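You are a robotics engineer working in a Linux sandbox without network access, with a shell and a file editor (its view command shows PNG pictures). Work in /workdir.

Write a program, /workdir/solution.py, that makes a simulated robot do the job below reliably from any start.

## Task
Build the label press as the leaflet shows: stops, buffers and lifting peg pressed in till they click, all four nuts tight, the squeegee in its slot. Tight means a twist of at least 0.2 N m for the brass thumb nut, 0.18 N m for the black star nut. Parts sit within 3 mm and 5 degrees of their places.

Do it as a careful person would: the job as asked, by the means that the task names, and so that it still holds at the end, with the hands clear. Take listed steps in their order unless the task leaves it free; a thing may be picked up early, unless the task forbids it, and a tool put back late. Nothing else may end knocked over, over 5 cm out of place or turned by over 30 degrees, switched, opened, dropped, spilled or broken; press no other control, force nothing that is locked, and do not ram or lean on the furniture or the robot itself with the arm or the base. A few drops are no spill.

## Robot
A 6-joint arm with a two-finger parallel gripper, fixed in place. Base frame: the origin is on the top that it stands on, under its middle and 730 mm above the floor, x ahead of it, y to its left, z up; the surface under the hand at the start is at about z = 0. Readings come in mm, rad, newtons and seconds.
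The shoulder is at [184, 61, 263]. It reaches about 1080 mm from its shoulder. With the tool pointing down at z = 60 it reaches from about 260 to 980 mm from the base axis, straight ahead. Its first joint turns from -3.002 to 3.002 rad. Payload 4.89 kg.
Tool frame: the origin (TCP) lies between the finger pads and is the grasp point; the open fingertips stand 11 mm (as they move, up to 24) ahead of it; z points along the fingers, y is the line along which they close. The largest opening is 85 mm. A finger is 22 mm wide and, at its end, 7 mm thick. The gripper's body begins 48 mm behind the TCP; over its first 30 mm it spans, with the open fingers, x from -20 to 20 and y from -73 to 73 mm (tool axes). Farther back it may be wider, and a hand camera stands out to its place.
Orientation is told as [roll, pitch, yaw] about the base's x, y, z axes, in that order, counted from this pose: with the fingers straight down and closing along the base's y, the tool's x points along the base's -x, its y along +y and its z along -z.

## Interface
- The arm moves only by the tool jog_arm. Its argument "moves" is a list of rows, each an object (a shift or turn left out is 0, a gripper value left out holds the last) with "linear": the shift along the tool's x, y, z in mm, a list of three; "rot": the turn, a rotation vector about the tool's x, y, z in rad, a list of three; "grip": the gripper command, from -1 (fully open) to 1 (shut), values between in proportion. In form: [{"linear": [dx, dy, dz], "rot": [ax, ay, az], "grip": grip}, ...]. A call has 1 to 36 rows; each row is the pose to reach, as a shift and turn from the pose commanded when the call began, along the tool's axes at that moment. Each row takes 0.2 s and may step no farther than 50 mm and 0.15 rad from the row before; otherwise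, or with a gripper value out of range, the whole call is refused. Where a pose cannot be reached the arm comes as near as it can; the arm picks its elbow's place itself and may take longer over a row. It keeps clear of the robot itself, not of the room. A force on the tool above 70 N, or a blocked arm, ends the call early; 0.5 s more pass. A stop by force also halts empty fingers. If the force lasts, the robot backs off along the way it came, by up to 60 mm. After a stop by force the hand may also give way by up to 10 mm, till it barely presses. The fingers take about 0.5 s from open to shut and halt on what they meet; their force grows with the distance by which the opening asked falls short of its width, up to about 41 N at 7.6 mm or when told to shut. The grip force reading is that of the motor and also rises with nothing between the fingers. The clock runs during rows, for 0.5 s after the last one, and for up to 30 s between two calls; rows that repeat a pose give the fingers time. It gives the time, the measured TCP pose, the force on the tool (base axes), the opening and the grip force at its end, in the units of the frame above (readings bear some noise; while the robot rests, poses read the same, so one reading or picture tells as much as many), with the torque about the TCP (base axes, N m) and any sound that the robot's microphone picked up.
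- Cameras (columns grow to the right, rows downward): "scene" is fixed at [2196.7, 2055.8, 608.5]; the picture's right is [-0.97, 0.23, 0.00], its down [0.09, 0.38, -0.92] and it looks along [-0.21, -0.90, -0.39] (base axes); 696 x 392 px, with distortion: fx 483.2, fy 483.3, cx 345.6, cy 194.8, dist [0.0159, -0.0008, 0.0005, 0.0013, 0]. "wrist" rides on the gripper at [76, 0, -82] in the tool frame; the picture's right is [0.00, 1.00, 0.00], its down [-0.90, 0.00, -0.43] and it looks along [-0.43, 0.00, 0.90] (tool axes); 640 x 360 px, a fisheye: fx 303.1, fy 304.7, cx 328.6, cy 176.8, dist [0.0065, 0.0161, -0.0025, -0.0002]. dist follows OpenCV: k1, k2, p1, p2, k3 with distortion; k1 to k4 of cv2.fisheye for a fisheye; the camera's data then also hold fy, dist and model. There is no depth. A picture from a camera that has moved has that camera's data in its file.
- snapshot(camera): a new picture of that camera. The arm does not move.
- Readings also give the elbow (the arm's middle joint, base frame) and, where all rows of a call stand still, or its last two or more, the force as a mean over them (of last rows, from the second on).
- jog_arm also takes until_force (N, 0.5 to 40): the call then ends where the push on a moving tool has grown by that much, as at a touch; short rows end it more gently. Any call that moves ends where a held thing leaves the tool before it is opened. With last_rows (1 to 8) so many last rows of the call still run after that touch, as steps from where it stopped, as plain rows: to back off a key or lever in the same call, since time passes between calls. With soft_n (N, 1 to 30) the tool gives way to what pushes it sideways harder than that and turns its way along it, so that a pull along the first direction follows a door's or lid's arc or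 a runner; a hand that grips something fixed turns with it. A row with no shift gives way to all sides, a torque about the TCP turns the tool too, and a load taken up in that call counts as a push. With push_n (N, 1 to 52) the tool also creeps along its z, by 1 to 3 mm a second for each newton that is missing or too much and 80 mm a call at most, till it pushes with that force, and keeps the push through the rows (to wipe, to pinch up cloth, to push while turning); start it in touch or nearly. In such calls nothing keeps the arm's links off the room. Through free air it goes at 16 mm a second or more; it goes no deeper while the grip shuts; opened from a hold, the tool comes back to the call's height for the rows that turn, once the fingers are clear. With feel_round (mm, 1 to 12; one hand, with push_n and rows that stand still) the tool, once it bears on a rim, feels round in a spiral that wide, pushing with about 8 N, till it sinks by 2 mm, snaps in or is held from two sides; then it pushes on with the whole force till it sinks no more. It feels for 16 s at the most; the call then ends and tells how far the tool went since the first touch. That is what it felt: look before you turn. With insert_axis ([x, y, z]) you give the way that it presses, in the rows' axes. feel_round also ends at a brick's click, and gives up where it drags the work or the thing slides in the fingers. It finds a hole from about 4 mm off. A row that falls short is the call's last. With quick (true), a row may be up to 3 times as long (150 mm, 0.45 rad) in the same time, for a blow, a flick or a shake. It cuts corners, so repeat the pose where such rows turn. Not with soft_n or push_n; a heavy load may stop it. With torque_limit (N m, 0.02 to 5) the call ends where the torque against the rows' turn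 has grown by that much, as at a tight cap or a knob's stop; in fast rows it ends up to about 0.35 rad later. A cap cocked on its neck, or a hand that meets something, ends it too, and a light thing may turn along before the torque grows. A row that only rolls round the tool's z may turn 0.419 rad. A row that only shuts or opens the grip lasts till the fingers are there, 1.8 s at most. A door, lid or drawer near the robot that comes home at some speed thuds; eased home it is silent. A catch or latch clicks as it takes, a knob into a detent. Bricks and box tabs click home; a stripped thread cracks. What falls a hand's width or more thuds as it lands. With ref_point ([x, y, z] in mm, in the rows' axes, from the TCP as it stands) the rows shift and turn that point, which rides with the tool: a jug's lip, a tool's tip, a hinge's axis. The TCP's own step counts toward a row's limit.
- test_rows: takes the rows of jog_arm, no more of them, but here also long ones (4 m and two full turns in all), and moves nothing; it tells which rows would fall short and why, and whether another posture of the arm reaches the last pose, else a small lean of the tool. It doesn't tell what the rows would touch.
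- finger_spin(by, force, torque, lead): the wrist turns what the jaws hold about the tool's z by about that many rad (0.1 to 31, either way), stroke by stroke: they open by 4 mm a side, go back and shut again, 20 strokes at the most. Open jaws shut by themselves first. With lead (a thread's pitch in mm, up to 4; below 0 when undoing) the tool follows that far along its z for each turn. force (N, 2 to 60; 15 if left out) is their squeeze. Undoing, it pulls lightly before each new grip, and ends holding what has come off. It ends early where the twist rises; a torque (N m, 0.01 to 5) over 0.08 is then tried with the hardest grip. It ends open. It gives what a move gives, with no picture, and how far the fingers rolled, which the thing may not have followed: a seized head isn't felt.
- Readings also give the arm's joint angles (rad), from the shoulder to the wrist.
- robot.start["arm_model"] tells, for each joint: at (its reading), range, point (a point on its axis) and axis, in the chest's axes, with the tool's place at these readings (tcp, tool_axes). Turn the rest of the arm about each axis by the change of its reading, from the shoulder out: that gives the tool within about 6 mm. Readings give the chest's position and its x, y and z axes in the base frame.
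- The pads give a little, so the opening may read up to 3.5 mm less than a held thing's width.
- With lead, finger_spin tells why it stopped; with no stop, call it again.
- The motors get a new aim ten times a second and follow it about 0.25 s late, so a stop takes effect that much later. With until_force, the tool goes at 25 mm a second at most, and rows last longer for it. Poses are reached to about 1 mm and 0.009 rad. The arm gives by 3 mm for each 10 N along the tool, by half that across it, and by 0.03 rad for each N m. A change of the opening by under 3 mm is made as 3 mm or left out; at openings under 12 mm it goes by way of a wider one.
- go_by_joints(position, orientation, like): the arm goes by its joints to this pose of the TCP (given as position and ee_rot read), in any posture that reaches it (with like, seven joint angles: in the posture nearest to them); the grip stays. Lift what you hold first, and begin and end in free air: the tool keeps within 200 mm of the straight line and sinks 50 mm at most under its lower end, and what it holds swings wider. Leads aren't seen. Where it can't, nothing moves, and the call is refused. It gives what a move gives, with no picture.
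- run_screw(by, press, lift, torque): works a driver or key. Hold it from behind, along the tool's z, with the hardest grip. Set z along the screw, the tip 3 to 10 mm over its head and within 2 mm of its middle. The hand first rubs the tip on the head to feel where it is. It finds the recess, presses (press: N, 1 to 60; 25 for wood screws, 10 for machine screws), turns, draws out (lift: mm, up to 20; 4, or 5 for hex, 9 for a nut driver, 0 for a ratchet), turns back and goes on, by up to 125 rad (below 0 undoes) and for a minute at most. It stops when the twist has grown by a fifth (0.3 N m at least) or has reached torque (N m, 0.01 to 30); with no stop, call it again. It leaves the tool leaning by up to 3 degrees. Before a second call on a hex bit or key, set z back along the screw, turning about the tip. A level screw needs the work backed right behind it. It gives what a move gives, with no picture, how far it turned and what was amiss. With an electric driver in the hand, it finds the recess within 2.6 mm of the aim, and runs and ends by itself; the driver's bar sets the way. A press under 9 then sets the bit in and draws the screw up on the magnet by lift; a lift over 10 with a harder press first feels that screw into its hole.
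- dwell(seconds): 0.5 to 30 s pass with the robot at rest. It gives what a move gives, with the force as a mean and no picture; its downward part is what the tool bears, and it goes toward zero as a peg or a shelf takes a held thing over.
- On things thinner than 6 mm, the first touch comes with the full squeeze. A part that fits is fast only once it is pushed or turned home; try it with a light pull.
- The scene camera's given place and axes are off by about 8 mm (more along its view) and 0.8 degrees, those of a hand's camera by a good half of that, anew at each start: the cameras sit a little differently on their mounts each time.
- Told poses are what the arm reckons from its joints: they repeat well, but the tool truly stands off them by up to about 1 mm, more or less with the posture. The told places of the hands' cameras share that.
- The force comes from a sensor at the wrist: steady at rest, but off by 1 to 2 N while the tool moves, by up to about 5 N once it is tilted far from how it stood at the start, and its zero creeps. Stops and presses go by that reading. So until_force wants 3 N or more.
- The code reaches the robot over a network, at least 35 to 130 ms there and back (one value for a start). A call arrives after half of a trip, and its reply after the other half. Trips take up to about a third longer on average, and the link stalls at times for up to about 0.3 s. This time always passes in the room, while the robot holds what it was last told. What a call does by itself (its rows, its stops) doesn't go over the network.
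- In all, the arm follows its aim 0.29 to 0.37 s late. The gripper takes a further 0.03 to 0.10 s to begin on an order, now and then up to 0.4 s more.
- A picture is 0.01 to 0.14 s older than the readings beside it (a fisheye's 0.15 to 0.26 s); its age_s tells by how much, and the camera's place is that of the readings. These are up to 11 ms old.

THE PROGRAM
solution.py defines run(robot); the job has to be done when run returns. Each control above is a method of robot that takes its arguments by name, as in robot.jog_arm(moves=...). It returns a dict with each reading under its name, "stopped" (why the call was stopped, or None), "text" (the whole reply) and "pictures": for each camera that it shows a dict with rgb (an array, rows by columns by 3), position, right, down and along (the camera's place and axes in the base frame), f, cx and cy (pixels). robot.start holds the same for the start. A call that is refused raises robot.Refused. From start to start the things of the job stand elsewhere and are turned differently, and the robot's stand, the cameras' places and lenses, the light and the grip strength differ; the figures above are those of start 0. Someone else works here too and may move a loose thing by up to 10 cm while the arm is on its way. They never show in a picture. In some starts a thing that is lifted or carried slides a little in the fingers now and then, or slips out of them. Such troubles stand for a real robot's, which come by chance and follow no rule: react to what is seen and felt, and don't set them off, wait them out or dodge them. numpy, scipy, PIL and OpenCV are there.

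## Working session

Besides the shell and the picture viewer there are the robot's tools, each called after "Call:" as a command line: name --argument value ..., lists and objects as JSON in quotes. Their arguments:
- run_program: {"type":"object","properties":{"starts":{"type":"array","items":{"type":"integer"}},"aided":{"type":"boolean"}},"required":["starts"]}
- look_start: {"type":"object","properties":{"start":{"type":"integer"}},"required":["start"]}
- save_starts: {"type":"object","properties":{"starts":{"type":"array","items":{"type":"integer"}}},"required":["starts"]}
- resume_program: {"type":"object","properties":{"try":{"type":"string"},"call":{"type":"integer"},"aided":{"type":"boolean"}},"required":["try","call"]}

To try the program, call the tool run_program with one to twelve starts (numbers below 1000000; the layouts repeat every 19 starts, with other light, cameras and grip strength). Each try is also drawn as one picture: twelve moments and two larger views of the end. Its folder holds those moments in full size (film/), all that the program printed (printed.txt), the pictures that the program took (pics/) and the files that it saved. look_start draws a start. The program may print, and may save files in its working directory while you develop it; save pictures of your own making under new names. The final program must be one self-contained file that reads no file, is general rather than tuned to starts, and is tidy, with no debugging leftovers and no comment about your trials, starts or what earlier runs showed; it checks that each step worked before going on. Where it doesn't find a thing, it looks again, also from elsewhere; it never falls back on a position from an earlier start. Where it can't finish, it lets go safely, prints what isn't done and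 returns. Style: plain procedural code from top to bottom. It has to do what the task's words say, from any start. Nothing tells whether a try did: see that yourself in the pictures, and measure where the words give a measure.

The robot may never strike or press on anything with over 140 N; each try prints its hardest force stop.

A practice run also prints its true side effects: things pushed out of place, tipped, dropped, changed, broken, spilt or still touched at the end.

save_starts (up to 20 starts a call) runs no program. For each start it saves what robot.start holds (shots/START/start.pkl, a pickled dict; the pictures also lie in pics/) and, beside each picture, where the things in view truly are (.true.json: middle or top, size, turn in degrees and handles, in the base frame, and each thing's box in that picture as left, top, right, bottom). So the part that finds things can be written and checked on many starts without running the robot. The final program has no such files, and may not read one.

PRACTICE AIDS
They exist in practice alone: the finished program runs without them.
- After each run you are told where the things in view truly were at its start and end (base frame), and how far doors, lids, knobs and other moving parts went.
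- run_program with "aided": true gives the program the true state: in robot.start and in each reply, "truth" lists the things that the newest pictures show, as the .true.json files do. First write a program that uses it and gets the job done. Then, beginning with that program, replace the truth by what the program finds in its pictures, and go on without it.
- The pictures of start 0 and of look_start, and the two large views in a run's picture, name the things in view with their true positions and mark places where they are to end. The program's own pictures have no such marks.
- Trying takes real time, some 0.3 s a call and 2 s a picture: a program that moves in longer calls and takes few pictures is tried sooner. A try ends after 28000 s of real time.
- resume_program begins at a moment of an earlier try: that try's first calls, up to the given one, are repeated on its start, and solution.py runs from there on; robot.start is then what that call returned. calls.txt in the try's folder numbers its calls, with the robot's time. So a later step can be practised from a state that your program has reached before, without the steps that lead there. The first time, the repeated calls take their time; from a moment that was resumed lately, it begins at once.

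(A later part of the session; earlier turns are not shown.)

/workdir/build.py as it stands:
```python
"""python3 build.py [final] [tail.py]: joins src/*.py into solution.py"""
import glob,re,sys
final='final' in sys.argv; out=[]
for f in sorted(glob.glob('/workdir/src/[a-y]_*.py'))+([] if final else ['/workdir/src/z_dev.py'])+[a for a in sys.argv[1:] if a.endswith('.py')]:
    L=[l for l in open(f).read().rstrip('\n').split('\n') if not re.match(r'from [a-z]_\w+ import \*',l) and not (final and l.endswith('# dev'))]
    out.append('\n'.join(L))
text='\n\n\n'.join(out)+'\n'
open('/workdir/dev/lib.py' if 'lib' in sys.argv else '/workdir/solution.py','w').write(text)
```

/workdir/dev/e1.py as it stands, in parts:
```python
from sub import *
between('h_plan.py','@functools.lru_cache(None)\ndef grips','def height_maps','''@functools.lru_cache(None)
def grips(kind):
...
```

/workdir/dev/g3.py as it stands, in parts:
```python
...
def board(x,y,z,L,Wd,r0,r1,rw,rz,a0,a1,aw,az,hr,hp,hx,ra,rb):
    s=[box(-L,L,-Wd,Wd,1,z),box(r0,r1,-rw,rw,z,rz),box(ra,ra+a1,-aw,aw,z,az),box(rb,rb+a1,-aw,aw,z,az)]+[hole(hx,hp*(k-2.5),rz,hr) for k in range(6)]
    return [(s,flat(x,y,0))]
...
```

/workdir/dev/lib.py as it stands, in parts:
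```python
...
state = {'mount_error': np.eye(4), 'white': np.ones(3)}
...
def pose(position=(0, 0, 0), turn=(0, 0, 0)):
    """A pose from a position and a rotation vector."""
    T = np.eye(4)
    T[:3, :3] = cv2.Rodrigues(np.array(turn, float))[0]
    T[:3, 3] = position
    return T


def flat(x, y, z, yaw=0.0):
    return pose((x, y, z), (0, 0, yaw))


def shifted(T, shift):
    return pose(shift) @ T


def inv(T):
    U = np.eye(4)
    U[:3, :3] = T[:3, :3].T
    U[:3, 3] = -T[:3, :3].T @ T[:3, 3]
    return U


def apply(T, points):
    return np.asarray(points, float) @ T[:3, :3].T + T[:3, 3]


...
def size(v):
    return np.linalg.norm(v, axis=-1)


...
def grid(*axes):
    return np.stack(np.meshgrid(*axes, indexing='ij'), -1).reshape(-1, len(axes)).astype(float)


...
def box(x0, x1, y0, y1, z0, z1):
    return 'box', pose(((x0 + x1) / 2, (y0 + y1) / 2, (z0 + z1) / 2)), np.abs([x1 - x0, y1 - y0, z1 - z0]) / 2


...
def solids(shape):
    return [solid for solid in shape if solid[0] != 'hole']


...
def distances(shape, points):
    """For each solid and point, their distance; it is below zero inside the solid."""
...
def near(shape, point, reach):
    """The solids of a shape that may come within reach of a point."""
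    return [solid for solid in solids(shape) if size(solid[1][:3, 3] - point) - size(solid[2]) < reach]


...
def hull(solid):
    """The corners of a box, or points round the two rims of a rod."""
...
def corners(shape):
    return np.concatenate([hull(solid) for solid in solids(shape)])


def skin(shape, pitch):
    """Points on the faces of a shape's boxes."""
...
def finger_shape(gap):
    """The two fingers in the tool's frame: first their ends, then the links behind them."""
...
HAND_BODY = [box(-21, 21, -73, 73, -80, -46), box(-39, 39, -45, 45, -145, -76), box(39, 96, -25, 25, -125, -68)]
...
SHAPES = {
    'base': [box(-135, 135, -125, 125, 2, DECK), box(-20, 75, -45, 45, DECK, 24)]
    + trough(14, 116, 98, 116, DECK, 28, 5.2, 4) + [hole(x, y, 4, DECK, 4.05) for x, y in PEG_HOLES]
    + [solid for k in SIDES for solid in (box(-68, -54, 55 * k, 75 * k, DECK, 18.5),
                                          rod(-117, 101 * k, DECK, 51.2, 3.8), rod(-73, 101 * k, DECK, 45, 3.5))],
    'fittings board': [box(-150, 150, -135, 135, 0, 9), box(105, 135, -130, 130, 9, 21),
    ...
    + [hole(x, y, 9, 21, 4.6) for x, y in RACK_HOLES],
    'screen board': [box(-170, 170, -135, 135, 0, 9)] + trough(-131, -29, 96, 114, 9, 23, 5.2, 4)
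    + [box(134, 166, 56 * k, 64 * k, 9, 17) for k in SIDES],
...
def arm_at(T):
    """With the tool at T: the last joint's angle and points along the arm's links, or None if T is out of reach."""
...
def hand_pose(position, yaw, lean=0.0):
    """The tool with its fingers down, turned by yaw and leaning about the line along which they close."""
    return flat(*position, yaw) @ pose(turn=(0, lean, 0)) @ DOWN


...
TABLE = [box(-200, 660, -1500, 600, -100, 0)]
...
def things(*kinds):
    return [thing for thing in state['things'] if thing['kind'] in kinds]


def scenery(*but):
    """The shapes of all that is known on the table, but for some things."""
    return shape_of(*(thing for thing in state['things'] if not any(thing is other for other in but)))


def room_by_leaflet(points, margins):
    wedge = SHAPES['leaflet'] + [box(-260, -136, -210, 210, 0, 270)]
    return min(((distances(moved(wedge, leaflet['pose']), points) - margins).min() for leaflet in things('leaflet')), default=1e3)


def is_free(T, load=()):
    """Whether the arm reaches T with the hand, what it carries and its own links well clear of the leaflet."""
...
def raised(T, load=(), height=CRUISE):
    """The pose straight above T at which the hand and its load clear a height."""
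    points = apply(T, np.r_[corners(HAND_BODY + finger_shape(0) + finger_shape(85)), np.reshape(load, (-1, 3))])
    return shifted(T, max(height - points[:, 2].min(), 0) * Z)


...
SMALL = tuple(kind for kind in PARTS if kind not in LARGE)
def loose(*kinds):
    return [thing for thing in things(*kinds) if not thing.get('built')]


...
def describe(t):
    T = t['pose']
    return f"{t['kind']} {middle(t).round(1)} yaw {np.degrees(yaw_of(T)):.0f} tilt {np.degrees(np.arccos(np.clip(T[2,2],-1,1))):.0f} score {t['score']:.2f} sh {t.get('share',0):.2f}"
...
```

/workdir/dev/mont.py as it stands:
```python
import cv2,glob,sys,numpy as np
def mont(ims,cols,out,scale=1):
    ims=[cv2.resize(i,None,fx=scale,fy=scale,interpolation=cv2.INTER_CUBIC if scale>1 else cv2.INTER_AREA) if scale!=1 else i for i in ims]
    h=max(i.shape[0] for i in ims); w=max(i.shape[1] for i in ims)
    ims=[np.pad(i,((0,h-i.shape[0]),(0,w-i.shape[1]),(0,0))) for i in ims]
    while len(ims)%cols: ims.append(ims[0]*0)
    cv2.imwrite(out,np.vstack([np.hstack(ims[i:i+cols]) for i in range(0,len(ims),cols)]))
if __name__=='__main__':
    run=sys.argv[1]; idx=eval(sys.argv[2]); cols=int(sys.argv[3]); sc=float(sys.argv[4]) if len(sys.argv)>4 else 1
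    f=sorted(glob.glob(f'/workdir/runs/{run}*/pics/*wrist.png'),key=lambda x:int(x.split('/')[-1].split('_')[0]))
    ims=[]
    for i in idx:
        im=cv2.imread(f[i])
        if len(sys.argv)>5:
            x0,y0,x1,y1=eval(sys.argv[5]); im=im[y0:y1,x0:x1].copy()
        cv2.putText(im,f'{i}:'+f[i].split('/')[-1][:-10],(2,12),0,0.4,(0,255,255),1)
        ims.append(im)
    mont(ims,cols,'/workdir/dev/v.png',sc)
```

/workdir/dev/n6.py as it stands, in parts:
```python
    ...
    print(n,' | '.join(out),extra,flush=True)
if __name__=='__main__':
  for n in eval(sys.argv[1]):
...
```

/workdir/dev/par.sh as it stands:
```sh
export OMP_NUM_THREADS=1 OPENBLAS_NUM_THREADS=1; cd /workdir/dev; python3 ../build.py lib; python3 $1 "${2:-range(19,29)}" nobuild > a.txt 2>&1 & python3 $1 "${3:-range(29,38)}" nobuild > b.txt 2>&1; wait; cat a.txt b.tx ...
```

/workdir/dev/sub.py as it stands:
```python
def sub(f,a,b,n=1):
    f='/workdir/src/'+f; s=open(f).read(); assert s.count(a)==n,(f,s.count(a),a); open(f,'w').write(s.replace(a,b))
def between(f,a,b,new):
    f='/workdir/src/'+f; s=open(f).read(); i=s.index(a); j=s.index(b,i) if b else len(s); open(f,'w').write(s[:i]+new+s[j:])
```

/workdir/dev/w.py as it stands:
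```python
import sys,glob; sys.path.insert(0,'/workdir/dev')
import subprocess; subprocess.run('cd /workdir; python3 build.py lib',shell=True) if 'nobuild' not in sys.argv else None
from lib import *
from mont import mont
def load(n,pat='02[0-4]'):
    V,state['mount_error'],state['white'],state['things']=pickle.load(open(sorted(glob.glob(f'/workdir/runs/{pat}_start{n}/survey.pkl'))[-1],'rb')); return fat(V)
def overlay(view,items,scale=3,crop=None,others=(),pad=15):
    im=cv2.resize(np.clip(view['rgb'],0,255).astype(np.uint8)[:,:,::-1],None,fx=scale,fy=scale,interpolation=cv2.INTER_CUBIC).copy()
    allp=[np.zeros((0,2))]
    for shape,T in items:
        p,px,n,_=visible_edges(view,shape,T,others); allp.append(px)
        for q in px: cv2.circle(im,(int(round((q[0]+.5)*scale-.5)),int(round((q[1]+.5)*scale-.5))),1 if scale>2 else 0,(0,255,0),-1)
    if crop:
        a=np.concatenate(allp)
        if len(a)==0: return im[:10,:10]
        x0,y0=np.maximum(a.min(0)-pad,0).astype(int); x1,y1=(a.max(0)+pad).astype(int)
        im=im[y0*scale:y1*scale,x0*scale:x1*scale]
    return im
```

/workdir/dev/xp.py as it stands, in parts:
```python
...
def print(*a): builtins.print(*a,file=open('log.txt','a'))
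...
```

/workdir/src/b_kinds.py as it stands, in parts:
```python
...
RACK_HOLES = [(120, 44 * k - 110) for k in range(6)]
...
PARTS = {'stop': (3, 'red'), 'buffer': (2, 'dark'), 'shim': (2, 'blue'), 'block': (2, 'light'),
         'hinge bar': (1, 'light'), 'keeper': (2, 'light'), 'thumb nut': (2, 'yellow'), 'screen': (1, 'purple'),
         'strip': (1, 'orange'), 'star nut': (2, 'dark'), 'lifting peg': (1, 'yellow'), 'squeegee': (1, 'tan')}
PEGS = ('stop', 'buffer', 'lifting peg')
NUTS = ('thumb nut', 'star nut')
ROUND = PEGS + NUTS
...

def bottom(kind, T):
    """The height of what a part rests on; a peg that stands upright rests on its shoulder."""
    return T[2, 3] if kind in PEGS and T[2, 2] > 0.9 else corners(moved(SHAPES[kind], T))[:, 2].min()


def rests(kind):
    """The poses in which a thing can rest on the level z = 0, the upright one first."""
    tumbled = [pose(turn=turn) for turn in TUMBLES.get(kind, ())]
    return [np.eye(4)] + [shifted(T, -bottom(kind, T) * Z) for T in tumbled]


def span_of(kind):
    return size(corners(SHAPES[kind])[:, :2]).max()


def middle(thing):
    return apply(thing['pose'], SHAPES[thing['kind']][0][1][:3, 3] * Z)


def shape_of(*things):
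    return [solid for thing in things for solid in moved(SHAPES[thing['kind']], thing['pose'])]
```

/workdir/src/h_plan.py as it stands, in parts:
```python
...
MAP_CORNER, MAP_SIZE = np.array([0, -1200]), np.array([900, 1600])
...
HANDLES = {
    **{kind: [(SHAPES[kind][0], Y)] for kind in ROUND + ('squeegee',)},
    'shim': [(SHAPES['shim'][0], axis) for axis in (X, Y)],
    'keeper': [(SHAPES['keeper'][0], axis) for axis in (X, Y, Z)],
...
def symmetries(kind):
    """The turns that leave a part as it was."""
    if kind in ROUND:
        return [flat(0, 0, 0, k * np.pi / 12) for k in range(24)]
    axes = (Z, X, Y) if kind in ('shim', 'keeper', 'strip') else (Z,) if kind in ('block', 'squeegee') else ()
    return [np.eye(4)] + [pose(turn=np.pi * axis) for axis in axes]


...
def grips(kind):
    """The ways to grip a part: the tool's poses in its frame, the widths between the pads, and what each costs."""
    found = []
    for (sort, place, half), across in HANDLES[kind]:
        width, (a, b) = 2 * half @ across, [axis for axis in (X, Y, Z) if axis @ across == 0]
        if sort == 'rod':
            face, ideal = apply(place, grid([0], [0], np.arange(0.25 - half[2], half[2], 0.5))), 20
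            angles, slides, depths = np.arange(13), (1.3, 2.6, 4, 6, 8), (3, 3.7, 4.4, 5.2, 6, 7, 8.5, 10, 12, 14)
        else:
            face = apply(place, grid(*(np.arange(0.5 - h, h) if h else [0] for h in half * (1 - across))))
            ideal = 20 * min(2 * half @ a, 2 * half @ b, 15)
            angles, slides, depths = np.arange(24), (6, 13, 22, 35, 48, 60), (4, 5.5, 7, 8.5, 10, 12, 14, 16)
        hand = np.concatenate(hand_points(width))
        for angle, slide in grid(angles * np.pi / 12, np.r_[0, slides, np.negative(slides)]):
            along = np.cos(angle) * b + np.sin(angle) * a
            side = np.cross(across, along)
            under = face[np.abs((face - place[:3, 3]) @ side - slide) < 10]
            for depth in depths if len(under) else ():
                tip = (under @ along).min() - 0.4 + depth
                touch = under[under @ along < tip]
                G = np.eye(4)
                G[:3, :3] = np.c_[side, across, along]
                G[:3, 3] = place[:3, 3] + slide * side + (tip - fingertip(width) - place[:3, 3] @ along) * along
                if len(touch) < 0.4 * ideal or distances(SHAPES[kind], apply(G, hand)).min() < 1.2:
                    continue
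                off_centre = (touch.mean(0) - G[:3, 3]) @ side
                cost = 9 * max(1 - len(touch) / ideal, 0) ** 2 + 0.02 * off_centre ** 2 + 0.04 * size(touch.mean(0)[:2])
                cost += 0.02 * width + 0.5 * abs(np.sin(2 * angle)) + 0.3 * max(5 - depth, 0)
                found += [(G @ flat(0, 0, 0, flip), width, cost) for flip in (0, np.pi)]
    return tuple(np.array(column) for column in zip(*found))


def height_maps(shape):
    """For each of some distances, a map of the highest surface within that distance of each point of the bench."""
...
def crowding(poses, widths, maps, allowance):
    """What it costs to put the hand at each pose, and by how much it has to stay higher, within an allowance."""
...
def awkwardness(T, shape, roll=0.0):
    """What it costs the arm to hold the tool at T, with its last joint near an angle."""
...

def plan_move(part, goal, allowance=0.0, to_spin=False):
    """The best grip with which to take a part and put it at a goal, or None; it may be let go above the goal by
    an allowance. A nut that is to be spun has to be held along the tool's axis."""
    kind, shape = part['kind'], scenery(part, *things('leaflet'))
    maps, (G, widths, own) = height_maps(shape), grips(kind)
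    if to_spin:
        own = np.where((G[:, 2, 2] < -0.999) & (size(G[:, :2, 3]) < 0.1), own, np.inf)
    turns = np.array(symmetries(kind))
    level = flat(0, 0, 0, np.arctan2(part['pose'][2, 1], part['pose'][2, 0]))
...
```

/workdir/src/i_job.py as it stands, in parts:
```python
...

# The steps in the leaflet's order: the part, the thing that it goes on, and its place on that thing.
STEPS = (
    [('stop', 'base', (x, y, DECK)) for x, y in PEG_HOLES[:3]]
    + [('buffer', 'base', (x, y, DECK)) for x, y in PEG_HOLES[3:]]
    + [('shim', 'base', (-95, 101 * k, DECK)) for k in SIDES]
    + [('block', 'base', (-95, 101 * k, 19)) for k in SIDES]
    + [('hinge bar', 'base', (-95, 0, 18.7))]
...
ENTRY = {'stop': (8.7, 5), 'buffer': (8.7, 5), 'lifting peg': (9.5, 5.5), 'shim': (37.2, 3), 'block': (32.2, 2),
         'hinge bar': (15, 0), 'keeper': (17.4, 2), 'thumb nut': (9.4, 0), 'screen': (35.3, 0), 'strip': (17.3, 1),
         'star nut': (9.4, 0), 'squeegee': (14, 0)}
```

```bash
cd /workdir/dev; cat > e2.py <<'E'
from sub import *
between('h_plan.py','def plan_move',None,'''def plan_move(part, place, allowance, to_spin=False):
    """The best grip with which to take a part and put it at a place, or None; it may be let go above the place by
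    an allowance. A nut that is to be spun has to be held along the tool's axis."""
    kind, shape = part['kind'], scenery(part, *things('leaflet'))
    maps, (G, widths, own) = height_maps(shape), grips(kind)
    if to_spin:
        own = np.where((G[:, 2, 2] < -0.999) & (size(G[:, :2, 3]) < 0.1), own, np.inf)
    turns = np.array(symmetries(kind))
    sides = [T @ flat(0, 0, 0, np.arctan2(T[2, 1], T[2, 0])) @ turns if kind in ROUND else T @ turns[:count]
             for T, count in ((part['pose'], 1), (place, None))]
    costs, lifts, poses = [], [], []
    for ways, slack in zip(sides, (0.6, allowance)):
        usable = np.isfinite(own + sum(cost.min(0) for cost in costs))
        poses.append(ways[:, None] @ G)
        costs.append(np.full(poses[-1].shape[:2], np.inf))
        lifts.append(np.zeros(poses[-1].shape[:2]))
        for k in range(len(ways)):
            costs[-1][k, usable], lifts[-1][k, usable] = crowding(poses[-1][k, usable], widths[usable], maps, slack)
    checked, shape = set(), near(shape, part['pose'][:3, 3], 400) + near(shape, place[:3, 3], 400)
    while True:
        total = own + costs[0].min(0) + 1.3 * costs[1].min(0)
        j = total.argmin()
        if not np.isfinite(total[j]):
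            return None
        choice = [(side, costs[side][:, j].argmin(), j) for side in (0, 1)]
        if checked.issuperset(choice):
            (_, i, _), (_, k, _) = choice
            return {'pick': shifted(poses[0][i, j], lifts[0][i, j] * Z), 'width': widths[j], 'place': place,
                    'hold': inv(G[j]), 'turn': inv(place) @ sides[1][k], 'spin': inv(part['pose']) @ sides[0][i],
                    'lift': lifts[1][k, j], 'cost': total[j]}
        for side, k, _ in set(choice) - checked:
            alike = (G[:, :3, :3] == G[j, :3, :3]).all((1, 2)) & (size(G[:, :3, 3] - G[j, :3, 3]) < 8)
            alike = [n for n in np.flatnonzero(alike) if (side, k, n) not in checked]
            T = shifted(poses[side][k, j], lifts[side][k, j] * Z)
            costs[side][k, alike] += awkwardness(T, shape, -0.3 if to_spin and side else 0)
            checked.update((side, k, n) for n in alike)


def rack_places(part):
    """The rack's empty holes, those with the most room round them first."""
    others = [middle(thing) for thing in loose(*PARTS) if thing is not part] + [1e3 * Z]
    places = [board['pose'] @ pose((x, y, 21)) for board in things('fittings board') for x, y in RACK_HOLES]
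    room = [size(others - T[:3, 3]).min() for T in places]
    return [places[i] for i in np.argsort(room)[::-1] if room[i] > 20]


def flat_places(part):
    """The ways to lay a part on the roomiest spot of the boards."""
    kind, span = part['kind'], span_of(part['kind'])
    top = height_maps(scenery(part, *things('leaflet')))[0][::4, ::4]

    def highest(field, reach):
        return cv2.dilate(field, cv2.getStructuringElement(cv2.MORPH_ELLIPSE, (2 * int(reach / 4) + 1,) * 2))

    spots = grid(*map(range, top.shape)) * 4 + MAP_CORNER
    is_flat = (highest(top, span + 14) + highest(-top, span + 14) == 0) & (top > 5) & (top < 26)
    cost = sum(highest(top, span + reach) - top for reach in (25, 45, 80)).ravel() + 0.25 * np.abs(spots[:, 0] - 480)
    cost = np.where(is_flat.ravel(), cost + 0.02 * size(spots - part['pose'][:2, 3]), np.inf)
    if not np.isfinite(cost.min()):
        return []
    spot = np.r_[spots[cost.argmin()], top.ravel()[cost.argmin()]]
    ways = sorted(rests(kind)[kind in PEGS:], key=lambda T: -T[2, 2])
    return [flat(*spot, yaw) @ rest for rest in ways for yaw in ((1.6, -1.6, 3.1, 0) if kind in ROUND else (1.6, 0, 0.8, -0.8))]


def plan_way(part, goal, halts):
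    """The first move of a part toward its goal, or None; it may be put down on the way so many times."""
    kind = part['kind']
    plan = plan_move(part, goal, ENTRY[kind][1], kind in NUTS)
    if plan or halts == 0:
        return plan
    for place in (rack_places(part)[:3] if kind in PEGS else []) + (flat_places(part) if halts > (kind in PEGS) else []):
        plan = plan_move(part, place, ENTRY[kind][1] if kind in PEGS and place[2, 2] > 0.9 else 1.5)
        if plan:
            was, part['pose'] = part['pose'], place
            onward = plan_way(part, goal, halts - 1)
            part['pose'] = was
            if onward:
                return plan
    return None


def plan_clearing(part):
    """A loose neighbour of a part, and a move that takes it out of the way; or None."""
    others = [thing for thing in loose(*SMALL) if thing is not part]
    apart = [distances(shape_of(part), corners(shape_of(thing))).min() for thing in others]
    for i in np.argsort(apart)[:3]:
        for place in flat_places(others[i]) if apart[i] < 25 else ():
            plan = plan_move(others[i], place, 1.5)
            if plan:
                return others[i], plan
    return None
''')
s=open('/workdir/src/i_job.py').read()
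i=s.index('# The steps in'); body=s[i:]
open('/workdir/src/i_job.py','w').write(s[:i])
sub('b_kinds.py','\n\ndef bottom(kind','\n'+body+'\n\ndef bottom(kind')
E
python3 e2.py; cat > p1.py <<'E'
from w import *
def brief(p):
    A=p['pick']; B=p['place']@p['turn']@inv(p['hold']); L=lambda T:round(np.degrees(np.arccos(np.clip(-T[2,2],-1,1))))
    return f"{p['cost']:.1f}"+(f" L{L(A)}/{L(B)}" if L(A)+L(B)>4 else '')+(f" up{p['lift']:.1f}" if p['lift']>0.05 else '')
for n in eval(sys.argv[1]):
    state['mount_error'],state['things']=pickle.load(open(f'world_{n}.pkl','rb')); out=[]; t0=time.time()
    for kind,host,place in STEPS:
        goal=things('base')[0]['pose']@pose({'base':(0,0,0),'hinge bar':(-95,0,18.7),'screen':(20,0,26.7)}[host])@pose(place)
        if not loose(kind): out.append(f'no {kind}'); state['things'].append({'kind':kind,'pose':goal,'built':True}); continue
        part=max(loose(kind),key=lambda t:t['pose'][2,2]+t['score']); t1=time.time(); s=kind[:4]; show=False
        for _ in range(6):
            p=plan_way(part,goal,2)
            if not p:
                c=plan_clearing(part); show=True
                if not c: s+=' FAIL'; break
                s+=f" CLEAR {c[0]['kind']}"; c[0]['pose']=c[1]['place']; continue
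            part['pose']=p['place']; s+=' '+('' if p['place'] is goal else 'R' if kind in PEGS and p['place'][2,2]>.9 else 'P')+brief(p); show|=p['cost']>5 or p['place'] is not goal
            if p['place'] is goal: break
        if show: out.append(s+(f' [{time.time()-t1:.0f}s]' if time.time()-t1>6 else ''))
        part['pose']=goal; part['built']=True
    print(n,', '.join(out),f'{time.time()-t0:.0f}s',flush=True)
E
timeout 570 bash par.sh p1.py
```

```text
19 stop P2.0 L16/15 R8.0 L60/30 up3.1 1.9 [10s], stop P2.6 R8.0 L60/30 up3.1 2.6 [10s], stop P0.5 8.5 L60/30 up3.1, buff CLEAR lifting peg CLEAR thumb nut FAIL [20s] 55s
20 stop P0.3 R8.0 L60/30 up3.1 2.6 [10s], stop 6.5 L30/60, buff P0.4 5.6 L30/60 up1.1 22s
21 stop CLEAR buffer FAIL [12s], stop P4.8 L21/15 9.4 L45/45 up3.8 [7s], stop P2.4 9.7 L30/60 up3.8 [7s], buff 5.6 L30/60 up1.3, star FAIL [106s] 138s
22 stop FAIL [8s] 18s
23 stop R8.3 L60/30 up4.1 2.6, stop P1.1 L15/15 R8.0 L60/30 up3.1 2.6 [10s], stop P0.3 8.6 L60/30 up3.1, buff P0.4 5.6 L30/60 up1.1, hing 5.2 L15/15, stri FAIL 30s
24 stop P0.3 R8.0 L60/30 up3.1 2.6 [10s], stop P1.0 8.6 L60/30 up3.1, buff 6.0 L30/60 up1.1, buff 6.4 L30/60 up2.4, stri FAIL 22s
25 buff P2.7 L21/15 5.6 L30/60 up1.1, star P1.0 L15/15 0.5, no squeegee 18s
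26 stop P5.1 L15/15 R8.0 L60/30 up3.1 2.6 [10s], stop 8.7 L60/30 up4.1, thum P1.0 L15/15 0.5, lift P0.5 5.0 L33/60 25s
27 stop CLEAR thumb nut FAIL [13s], stop P0.5 R8.7 L30/60 up3.8 2.6 [9s], stop P0.4 8.7 L30/60 up3.8, buff P1.4 5.8 L30/60 up2.4, bloc 5.4 L30/30 35s
28 stop R11.7 L60/30 up3.4 2.6, stop P1.1 L15/15 8.6 L60/30 up3.1, buff 7.6 L30/60 up1.1 16s
29 stop P0.9 R8.0 L60/30 up3.1 2.7 [10s], stop P1.1 L15/15 R8.0 L60/30 up3.1 2.7 [10s], stop CLEAR thumb nut FAIL [13s], buff FAIL 51s
30  13s
31 stop P0.5 12.1 L60/30 up4.3, stop FAIL, buff P0.4 5.6 L30/60 up1.1, buff CLEAR star nut FAIL [14s], stri FAIL 34s
32 stop P0.3 R8.0 L60/30 up3.1 2.7 [10s], stop CLEAR thumb nut FAIL [14s], buff 5.4 L33/60 32s
33 stop R9.8 L45/45 up4.7 1.9, stop 7.3 L33/60 up0.1, buff 6.5 L30/60 up1.1, hing FAIL, thum FAIL [120s], stri FAIL, lift 8.8 L33/60 133s
34 lift P2.2 L16/0 3.9 L30/60 13s
35 stop P3.1 L15/15 R8.0 L60/30 up3.1 2.6 [9s], stop R8.1 L60/30 up3.1 2.6, stop 9.3 L30/60 up3.8, buff P2.0 5.6 L30/60 up1.1, thum P1.0 L15/15 2.6 26s
36 stop P0.3 8.7 L30/60 up3.8, bloc 5.4 L30/30, thum FAIL [109s], stri FAIL 130s
37 stop 10.2 L30/60 up4.9 10s
```

```bash
cd /workdir/dev; cat > p5.py <<'E'
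from w import *
COL={'stop':(0,0,255),'buffer':(40,40,40),'shim':(255,100,0),'block':(240,240,240),'hinge bar':(200,200,200),'keeper':(180,180,180),'thumb nut':(0,200,230),'screen':(160,60,140),'strip':(0,130,255),'star nut':(70,70,70),'lifting peg':(0,255,255),'squeegee':(90,150,200),'base':(70,130,50),'fittings board':(60,90,130),'screen board':(60,90,130),'leaflet':(220,220,255)}
def draw(c,r,s,extra=()):
    im=np.full((int(2*r*s),int(2*r*s),3),150,np.uint8)
    items=[(hull(x),COL[t['kind']]) for t in state['things'] for x in solids(shape_of(t))]
    for P,col in sorted(items,key=lambda a:a[0][:,2].max()):
        o=cv2.convexHull(np.int32(((P[:,:2]-c+r)*s)[:,::-1])); cv2.fillConvexPoly(im,o,col); cv2.polylines(im,[o],True,(0,0,0),1)
    for x in extra: cv2.polylines(im,[cv2.convexHull(np.int32(((hull(x)[:,:2]-c+r)*s)[:,::-1]))],True,(0,255,0),1)
    return im
if __name__=='__main__':
  ims=[]
  for n,c,r in eval(sys.argv[1]):
    state['mount_error'],state['things']=pickle.load(open(f'world_{n}.pkl','rb'))
    im=draw(np.array(c),r,250/r); cv2.putText(im,str(n),(4,18),0,.6,(255,0,255),2); ims.append(im)
  mont(ims,4,'v.png')
E
python3 p5.py "[(19,(525,-125),70),(21,(520,-98),90),(22,(325,-155),70),(27,(470,-150),100),(29,(520,-140),90),(31,(520,-160),110),(32,(520,-240),70),(21,(400,-400),400),(33,(400,-500),400),(36,(400,-450),400),(23,(600,-730),120),(24,(600,-730),120)]"
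```

```text
(no output)
```

View /workdir/dev/v.png

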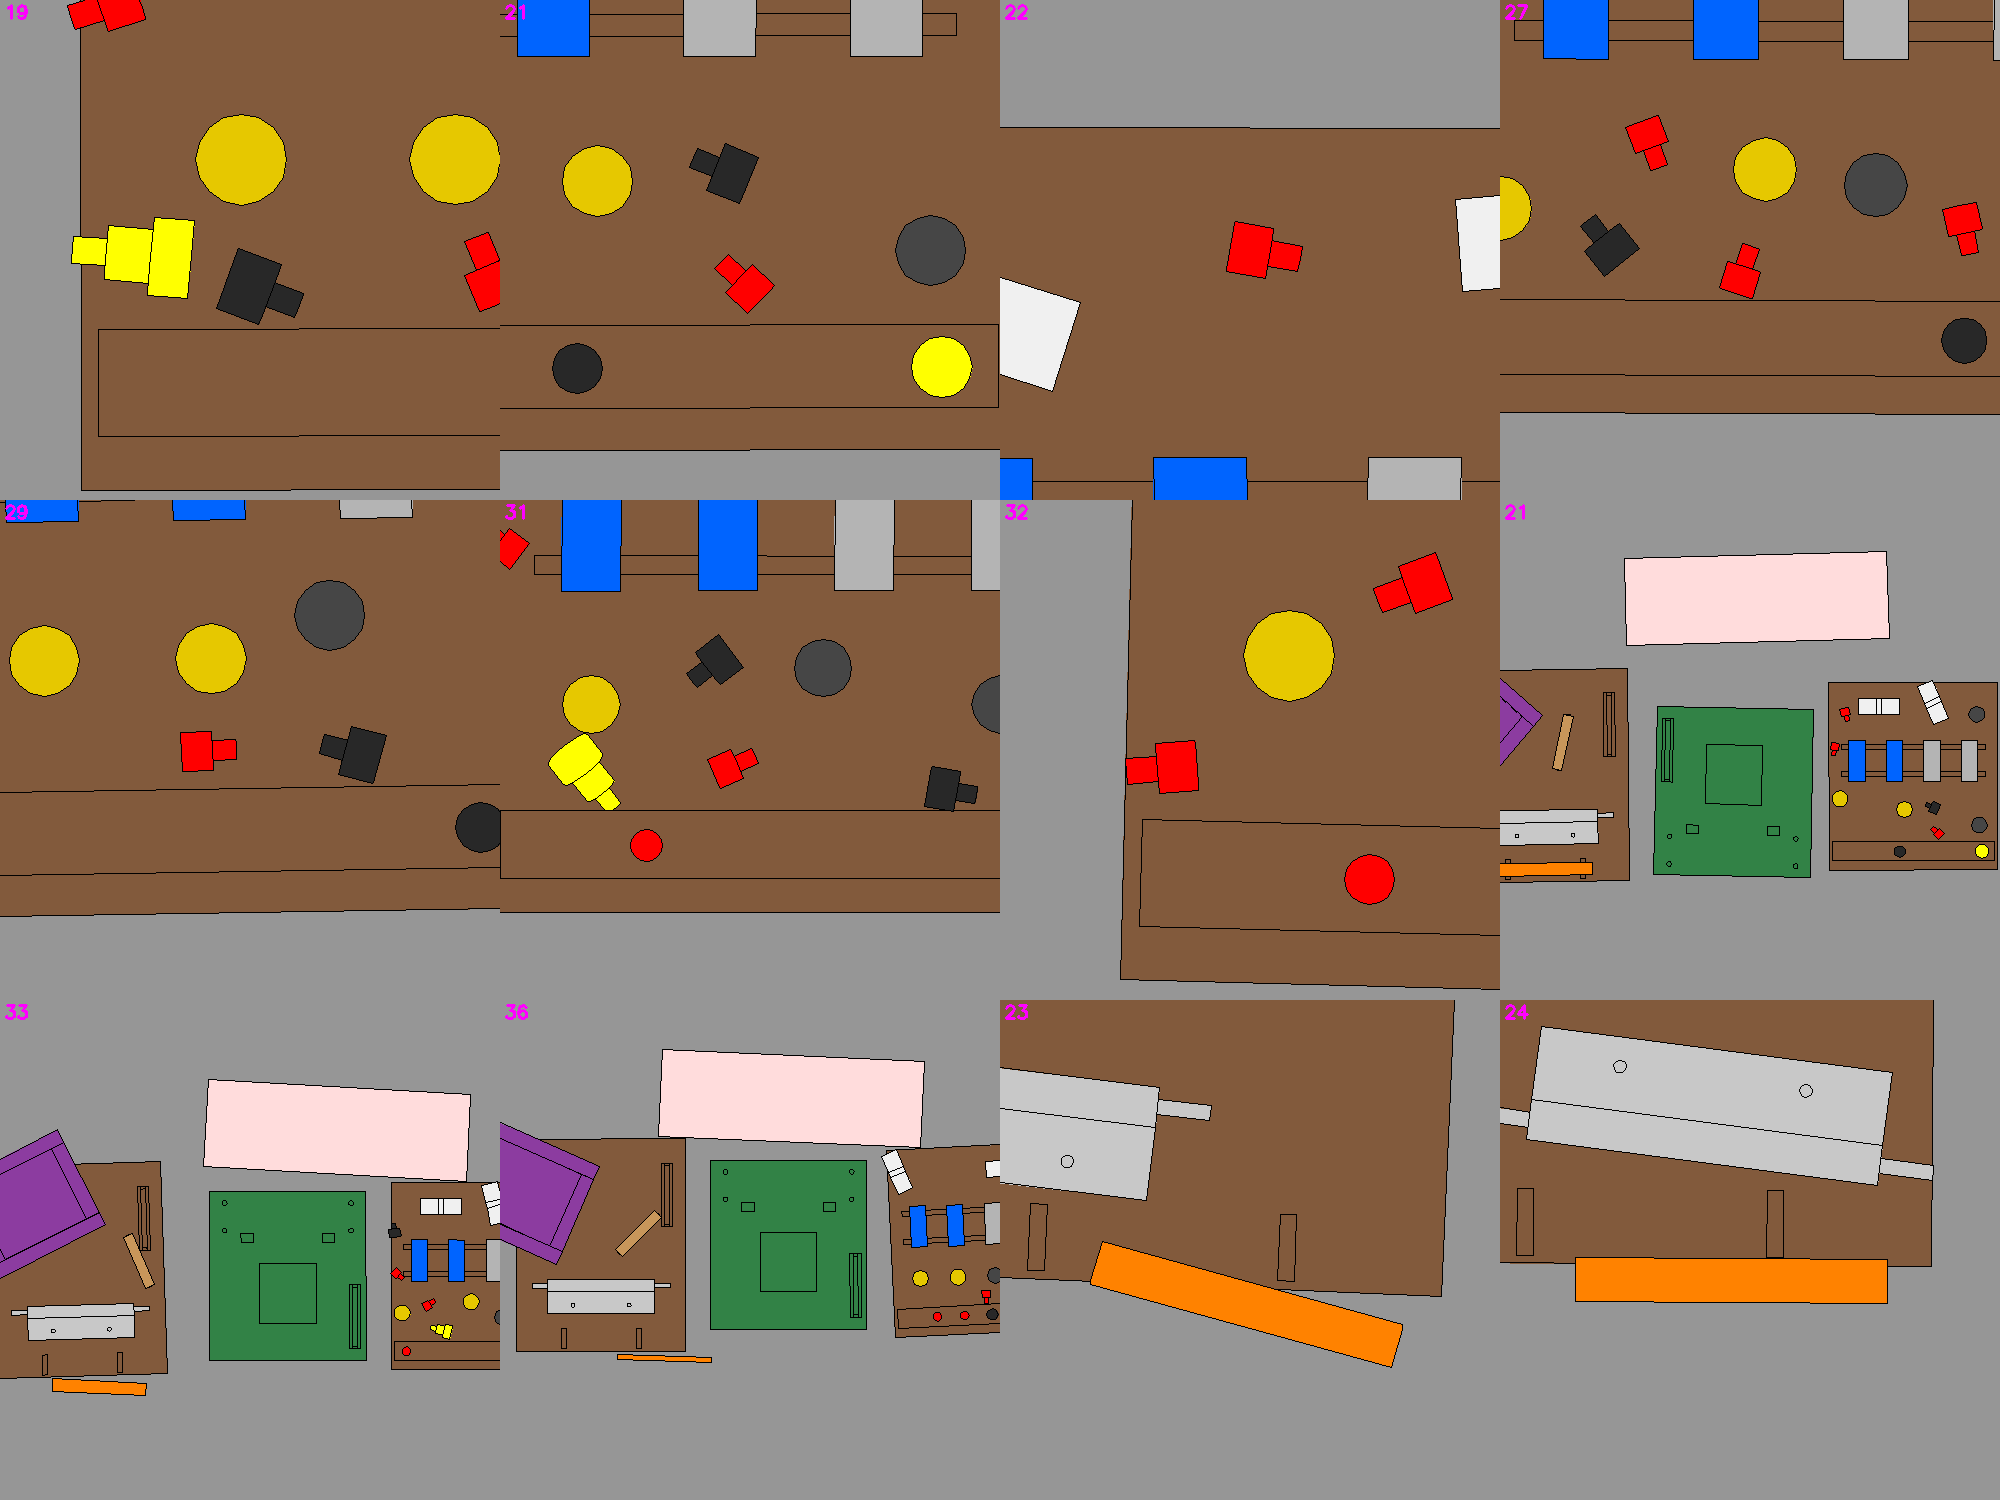

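```bash
cd /workdir/dev; cat > e3.py <<'E'
from sub import *
sub('h_plan.py',"""    **{kind: [(SHAPES[kind][0], Y)] for kind in ROUND + ('squeegee',)},
""","""    **{kind: [(SHAPES[kind][0], Y)] for kind in NUTS + ('squeegee',)},
    **{kind: [(SHAPES[kind][0], Y), (SHAPES[kind][-1], Y), (box(-3, 3, -3, 3, *length), Z)]
       for kind, length in zip(PEGS, ((-8.7, 11), (-8.7, 12.7), (-9.5, 23.7)))},
""")
between('h_plan.py',"        if sort == 'rod':\n            face","        hand = np","""        if sort == 'rod':
            face = apply(place, grid([0], [0], np.arange(0.25 - half[2], half[2], 0.5)))
            ideal, angles = min(len(face), 20), np.arange(13)
            slides, depths = (1.3, 2.6, 4, 6, 8, 9.5, 11), (2, 3, 3.7, 4.4, 5.2, 6, 7, 8.5, 10, 12, 14)
        else:
            face = apply(place, grid(*(np.arange(0.5 - h, h) if h else [0] for h in half * (1 - across))))
            ideal, angles = np.minimum(np.sort([2 * half @ a, 2 * half @ b]), (15, 20)).prod(), np.arange(1 if kind in PEGS else 24)
            slides, depths = (4, 8, 13, 22, 35, 48, 60), (4, 5.5, 7, 8.5, 10, 12, 14, 16)
""")
sub('h_plan.py',"abs(np.sin(2 * angle)) + 0.3 * max(5 - depth, 0)","abs(np.sin(2 * angle)) + 0.5 * max(5 - depth, 0)")
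E
python3 e3.py; cat > p6.py <<'E'
from w import *
def why(T,shape):
    arm=arm_at(T)
    if arm is None: return 'noarm'
    return f"armleaf {room_by_leaflet(arm[1], 42):.0f} handleaf {room_by_leaflet(apply(T, skin(HAND_BODY + finger_shape(50)[:2], 30)), 6):.0f} armthings {distances(shape + TABLE, arm[1]).min():.0f} free {is_free(raised(T))} roll {arm[0]:.1f}"
for n,p in [(22,(325,-155,34)),(21,(285,-132,34)),(33,'stud'),(36,'stud'),(27,'stud')]:
    state['mount_error'],state['things']=pickle.load(open(f'world_{n}.pkl','rb'))
    if p=='stud': p=apply(things('base')[0]['pose'],(-117,101,75))
    print(n,p,describe(things('leaflet')[0]),things('leaflet')[0]['pose'][:3,3])
    for yaw,lean in [(0,0),(-1,0),(-2,0),(1,0),(0,.26),(0,.52)]: print('  ',yaw,lean,why(hand_pose(p,yaw,lean),scenery(*things('leaflet'))))
E
python3 p6.py; grep -n -i -E "leaflet" truth_all.txt | head -20
```

```text
22 (325, -155, 34) leaflet [ 238.4 -362.1  135.2] yaw -0 tilt 0 score 0.81 sh 0.00 [ 238.4  -362.12    0.  ]
   0 0 armleaf -1 handleaf 30 armthings 153 free True roll -1.0
   -1 0 armleaf -1 handleaf 41 armthings 153 free True roll 0.0
   -2 0 armleaf -1 handleaf 39 armthings 153 free True roll 1.0
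   1 0 armleaf -1 handleaf 44 armthings 153 free True roll -2.0
   0 0.26 armleaf 62 handleaf 58 armthings 151 free True roll -0.8
   0 0.52 armleaf 121 handleaf 63 armthings 135 free True roll -0.6
21 (285, -132, 34) leaflet [ 227.3 -387.3  135.2] yaw 1 tilt 0 score 0.75 sh 0.00 [ 227.35 -387.32    0.  ]
   0 0 noarm
   -1 0 noarm
   -2 0 noarm
   1 0 noarm
   0 0.26 armleaf 45 handleaf 44 armthings 148 free True roll -0.9
   0 0.52 armleaf 99 handleaf 44 armthings 135 free True roll -0.7
33 [ 324.96 -338.43   75.  ] leaflet [ 278.6 -364.   135.2] yaw -3 tilt 0 score 0.74 sh 0.00 [ 278.64 -363.99    0.  ]
   0 0 armleaf 4 handleaf 11 armthings 166 free True roll -1.2
   -1 0 armleaf 4 handleaf 24 armthings 166 free True roll -0.2
   -2 0 armleaf 4 handleaf 21 armthings 166 free True roll 0.8
   1 0 armleaf 4 handleaf 22 armthings 166 free True roll -2.2
   0 0.26 armleaf 41 handleaf 40 armthings 164 free True roll -1.1
   0 0.52 armleaf 90 handleaf 43 armthings 155 free True roll -0.9
36 [ 274.83 -287.23   75.  ] leaflet [ 227.4 -386.6  135.2] yaw -3 tilt 0 score 0.76 sh 0.00 [ 227.36 -386.62    0.  ]
   0 0 armleaf 4 handleaf 10 armthings 166 free True roll -1.3
   -1 0 armleaf 4 handleaf 23 armthings 166 free True roll -0.3
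   -2 0 armleaf 4 handleaf 19 armthings 166 free True roll 0.7
   1 0 armleaf 4 handleaf 21 armthings 166 free True roll -2.3
   0 0.26 armleaf 39 handleaf 38 armthings 164 free True roll -1.1
   0 0.52 armleaf 88 handleaf 42 armthings 155 free True roll -1.0
27 [ 273.64 -337.45   75.  ] leaflet [ 201.  -397.2  135.2] yaw -15 tilt 0 score 0.56 sh 0.00 [ 200.96 -397.22    0.  ]
   0 0 armleaf 5 handleaf 18 armthings 166 free True roll -1.3
   -1 0 armleaf 5 handleaf 28 armthings 166 free True roll -0.3
   -2 0 armleaf 5 handleaf 29 armthings 166 free True roll 0.7
   1 0 armleaf 5 handleaf 29 armthings 166 free True roll -2.3
   0 0.26 armleaf 45 handleaf 46 armthings 164 free True roll -1.2
   0 0.52 armleaf 95 handleaf 46 armthings 155 free True roll -1.0
234:   press leaflet [120.0, -377.0, 133.0] [420.0, 193.0, 265.0] 80.0 0 [0.0, 265.0] {}
```

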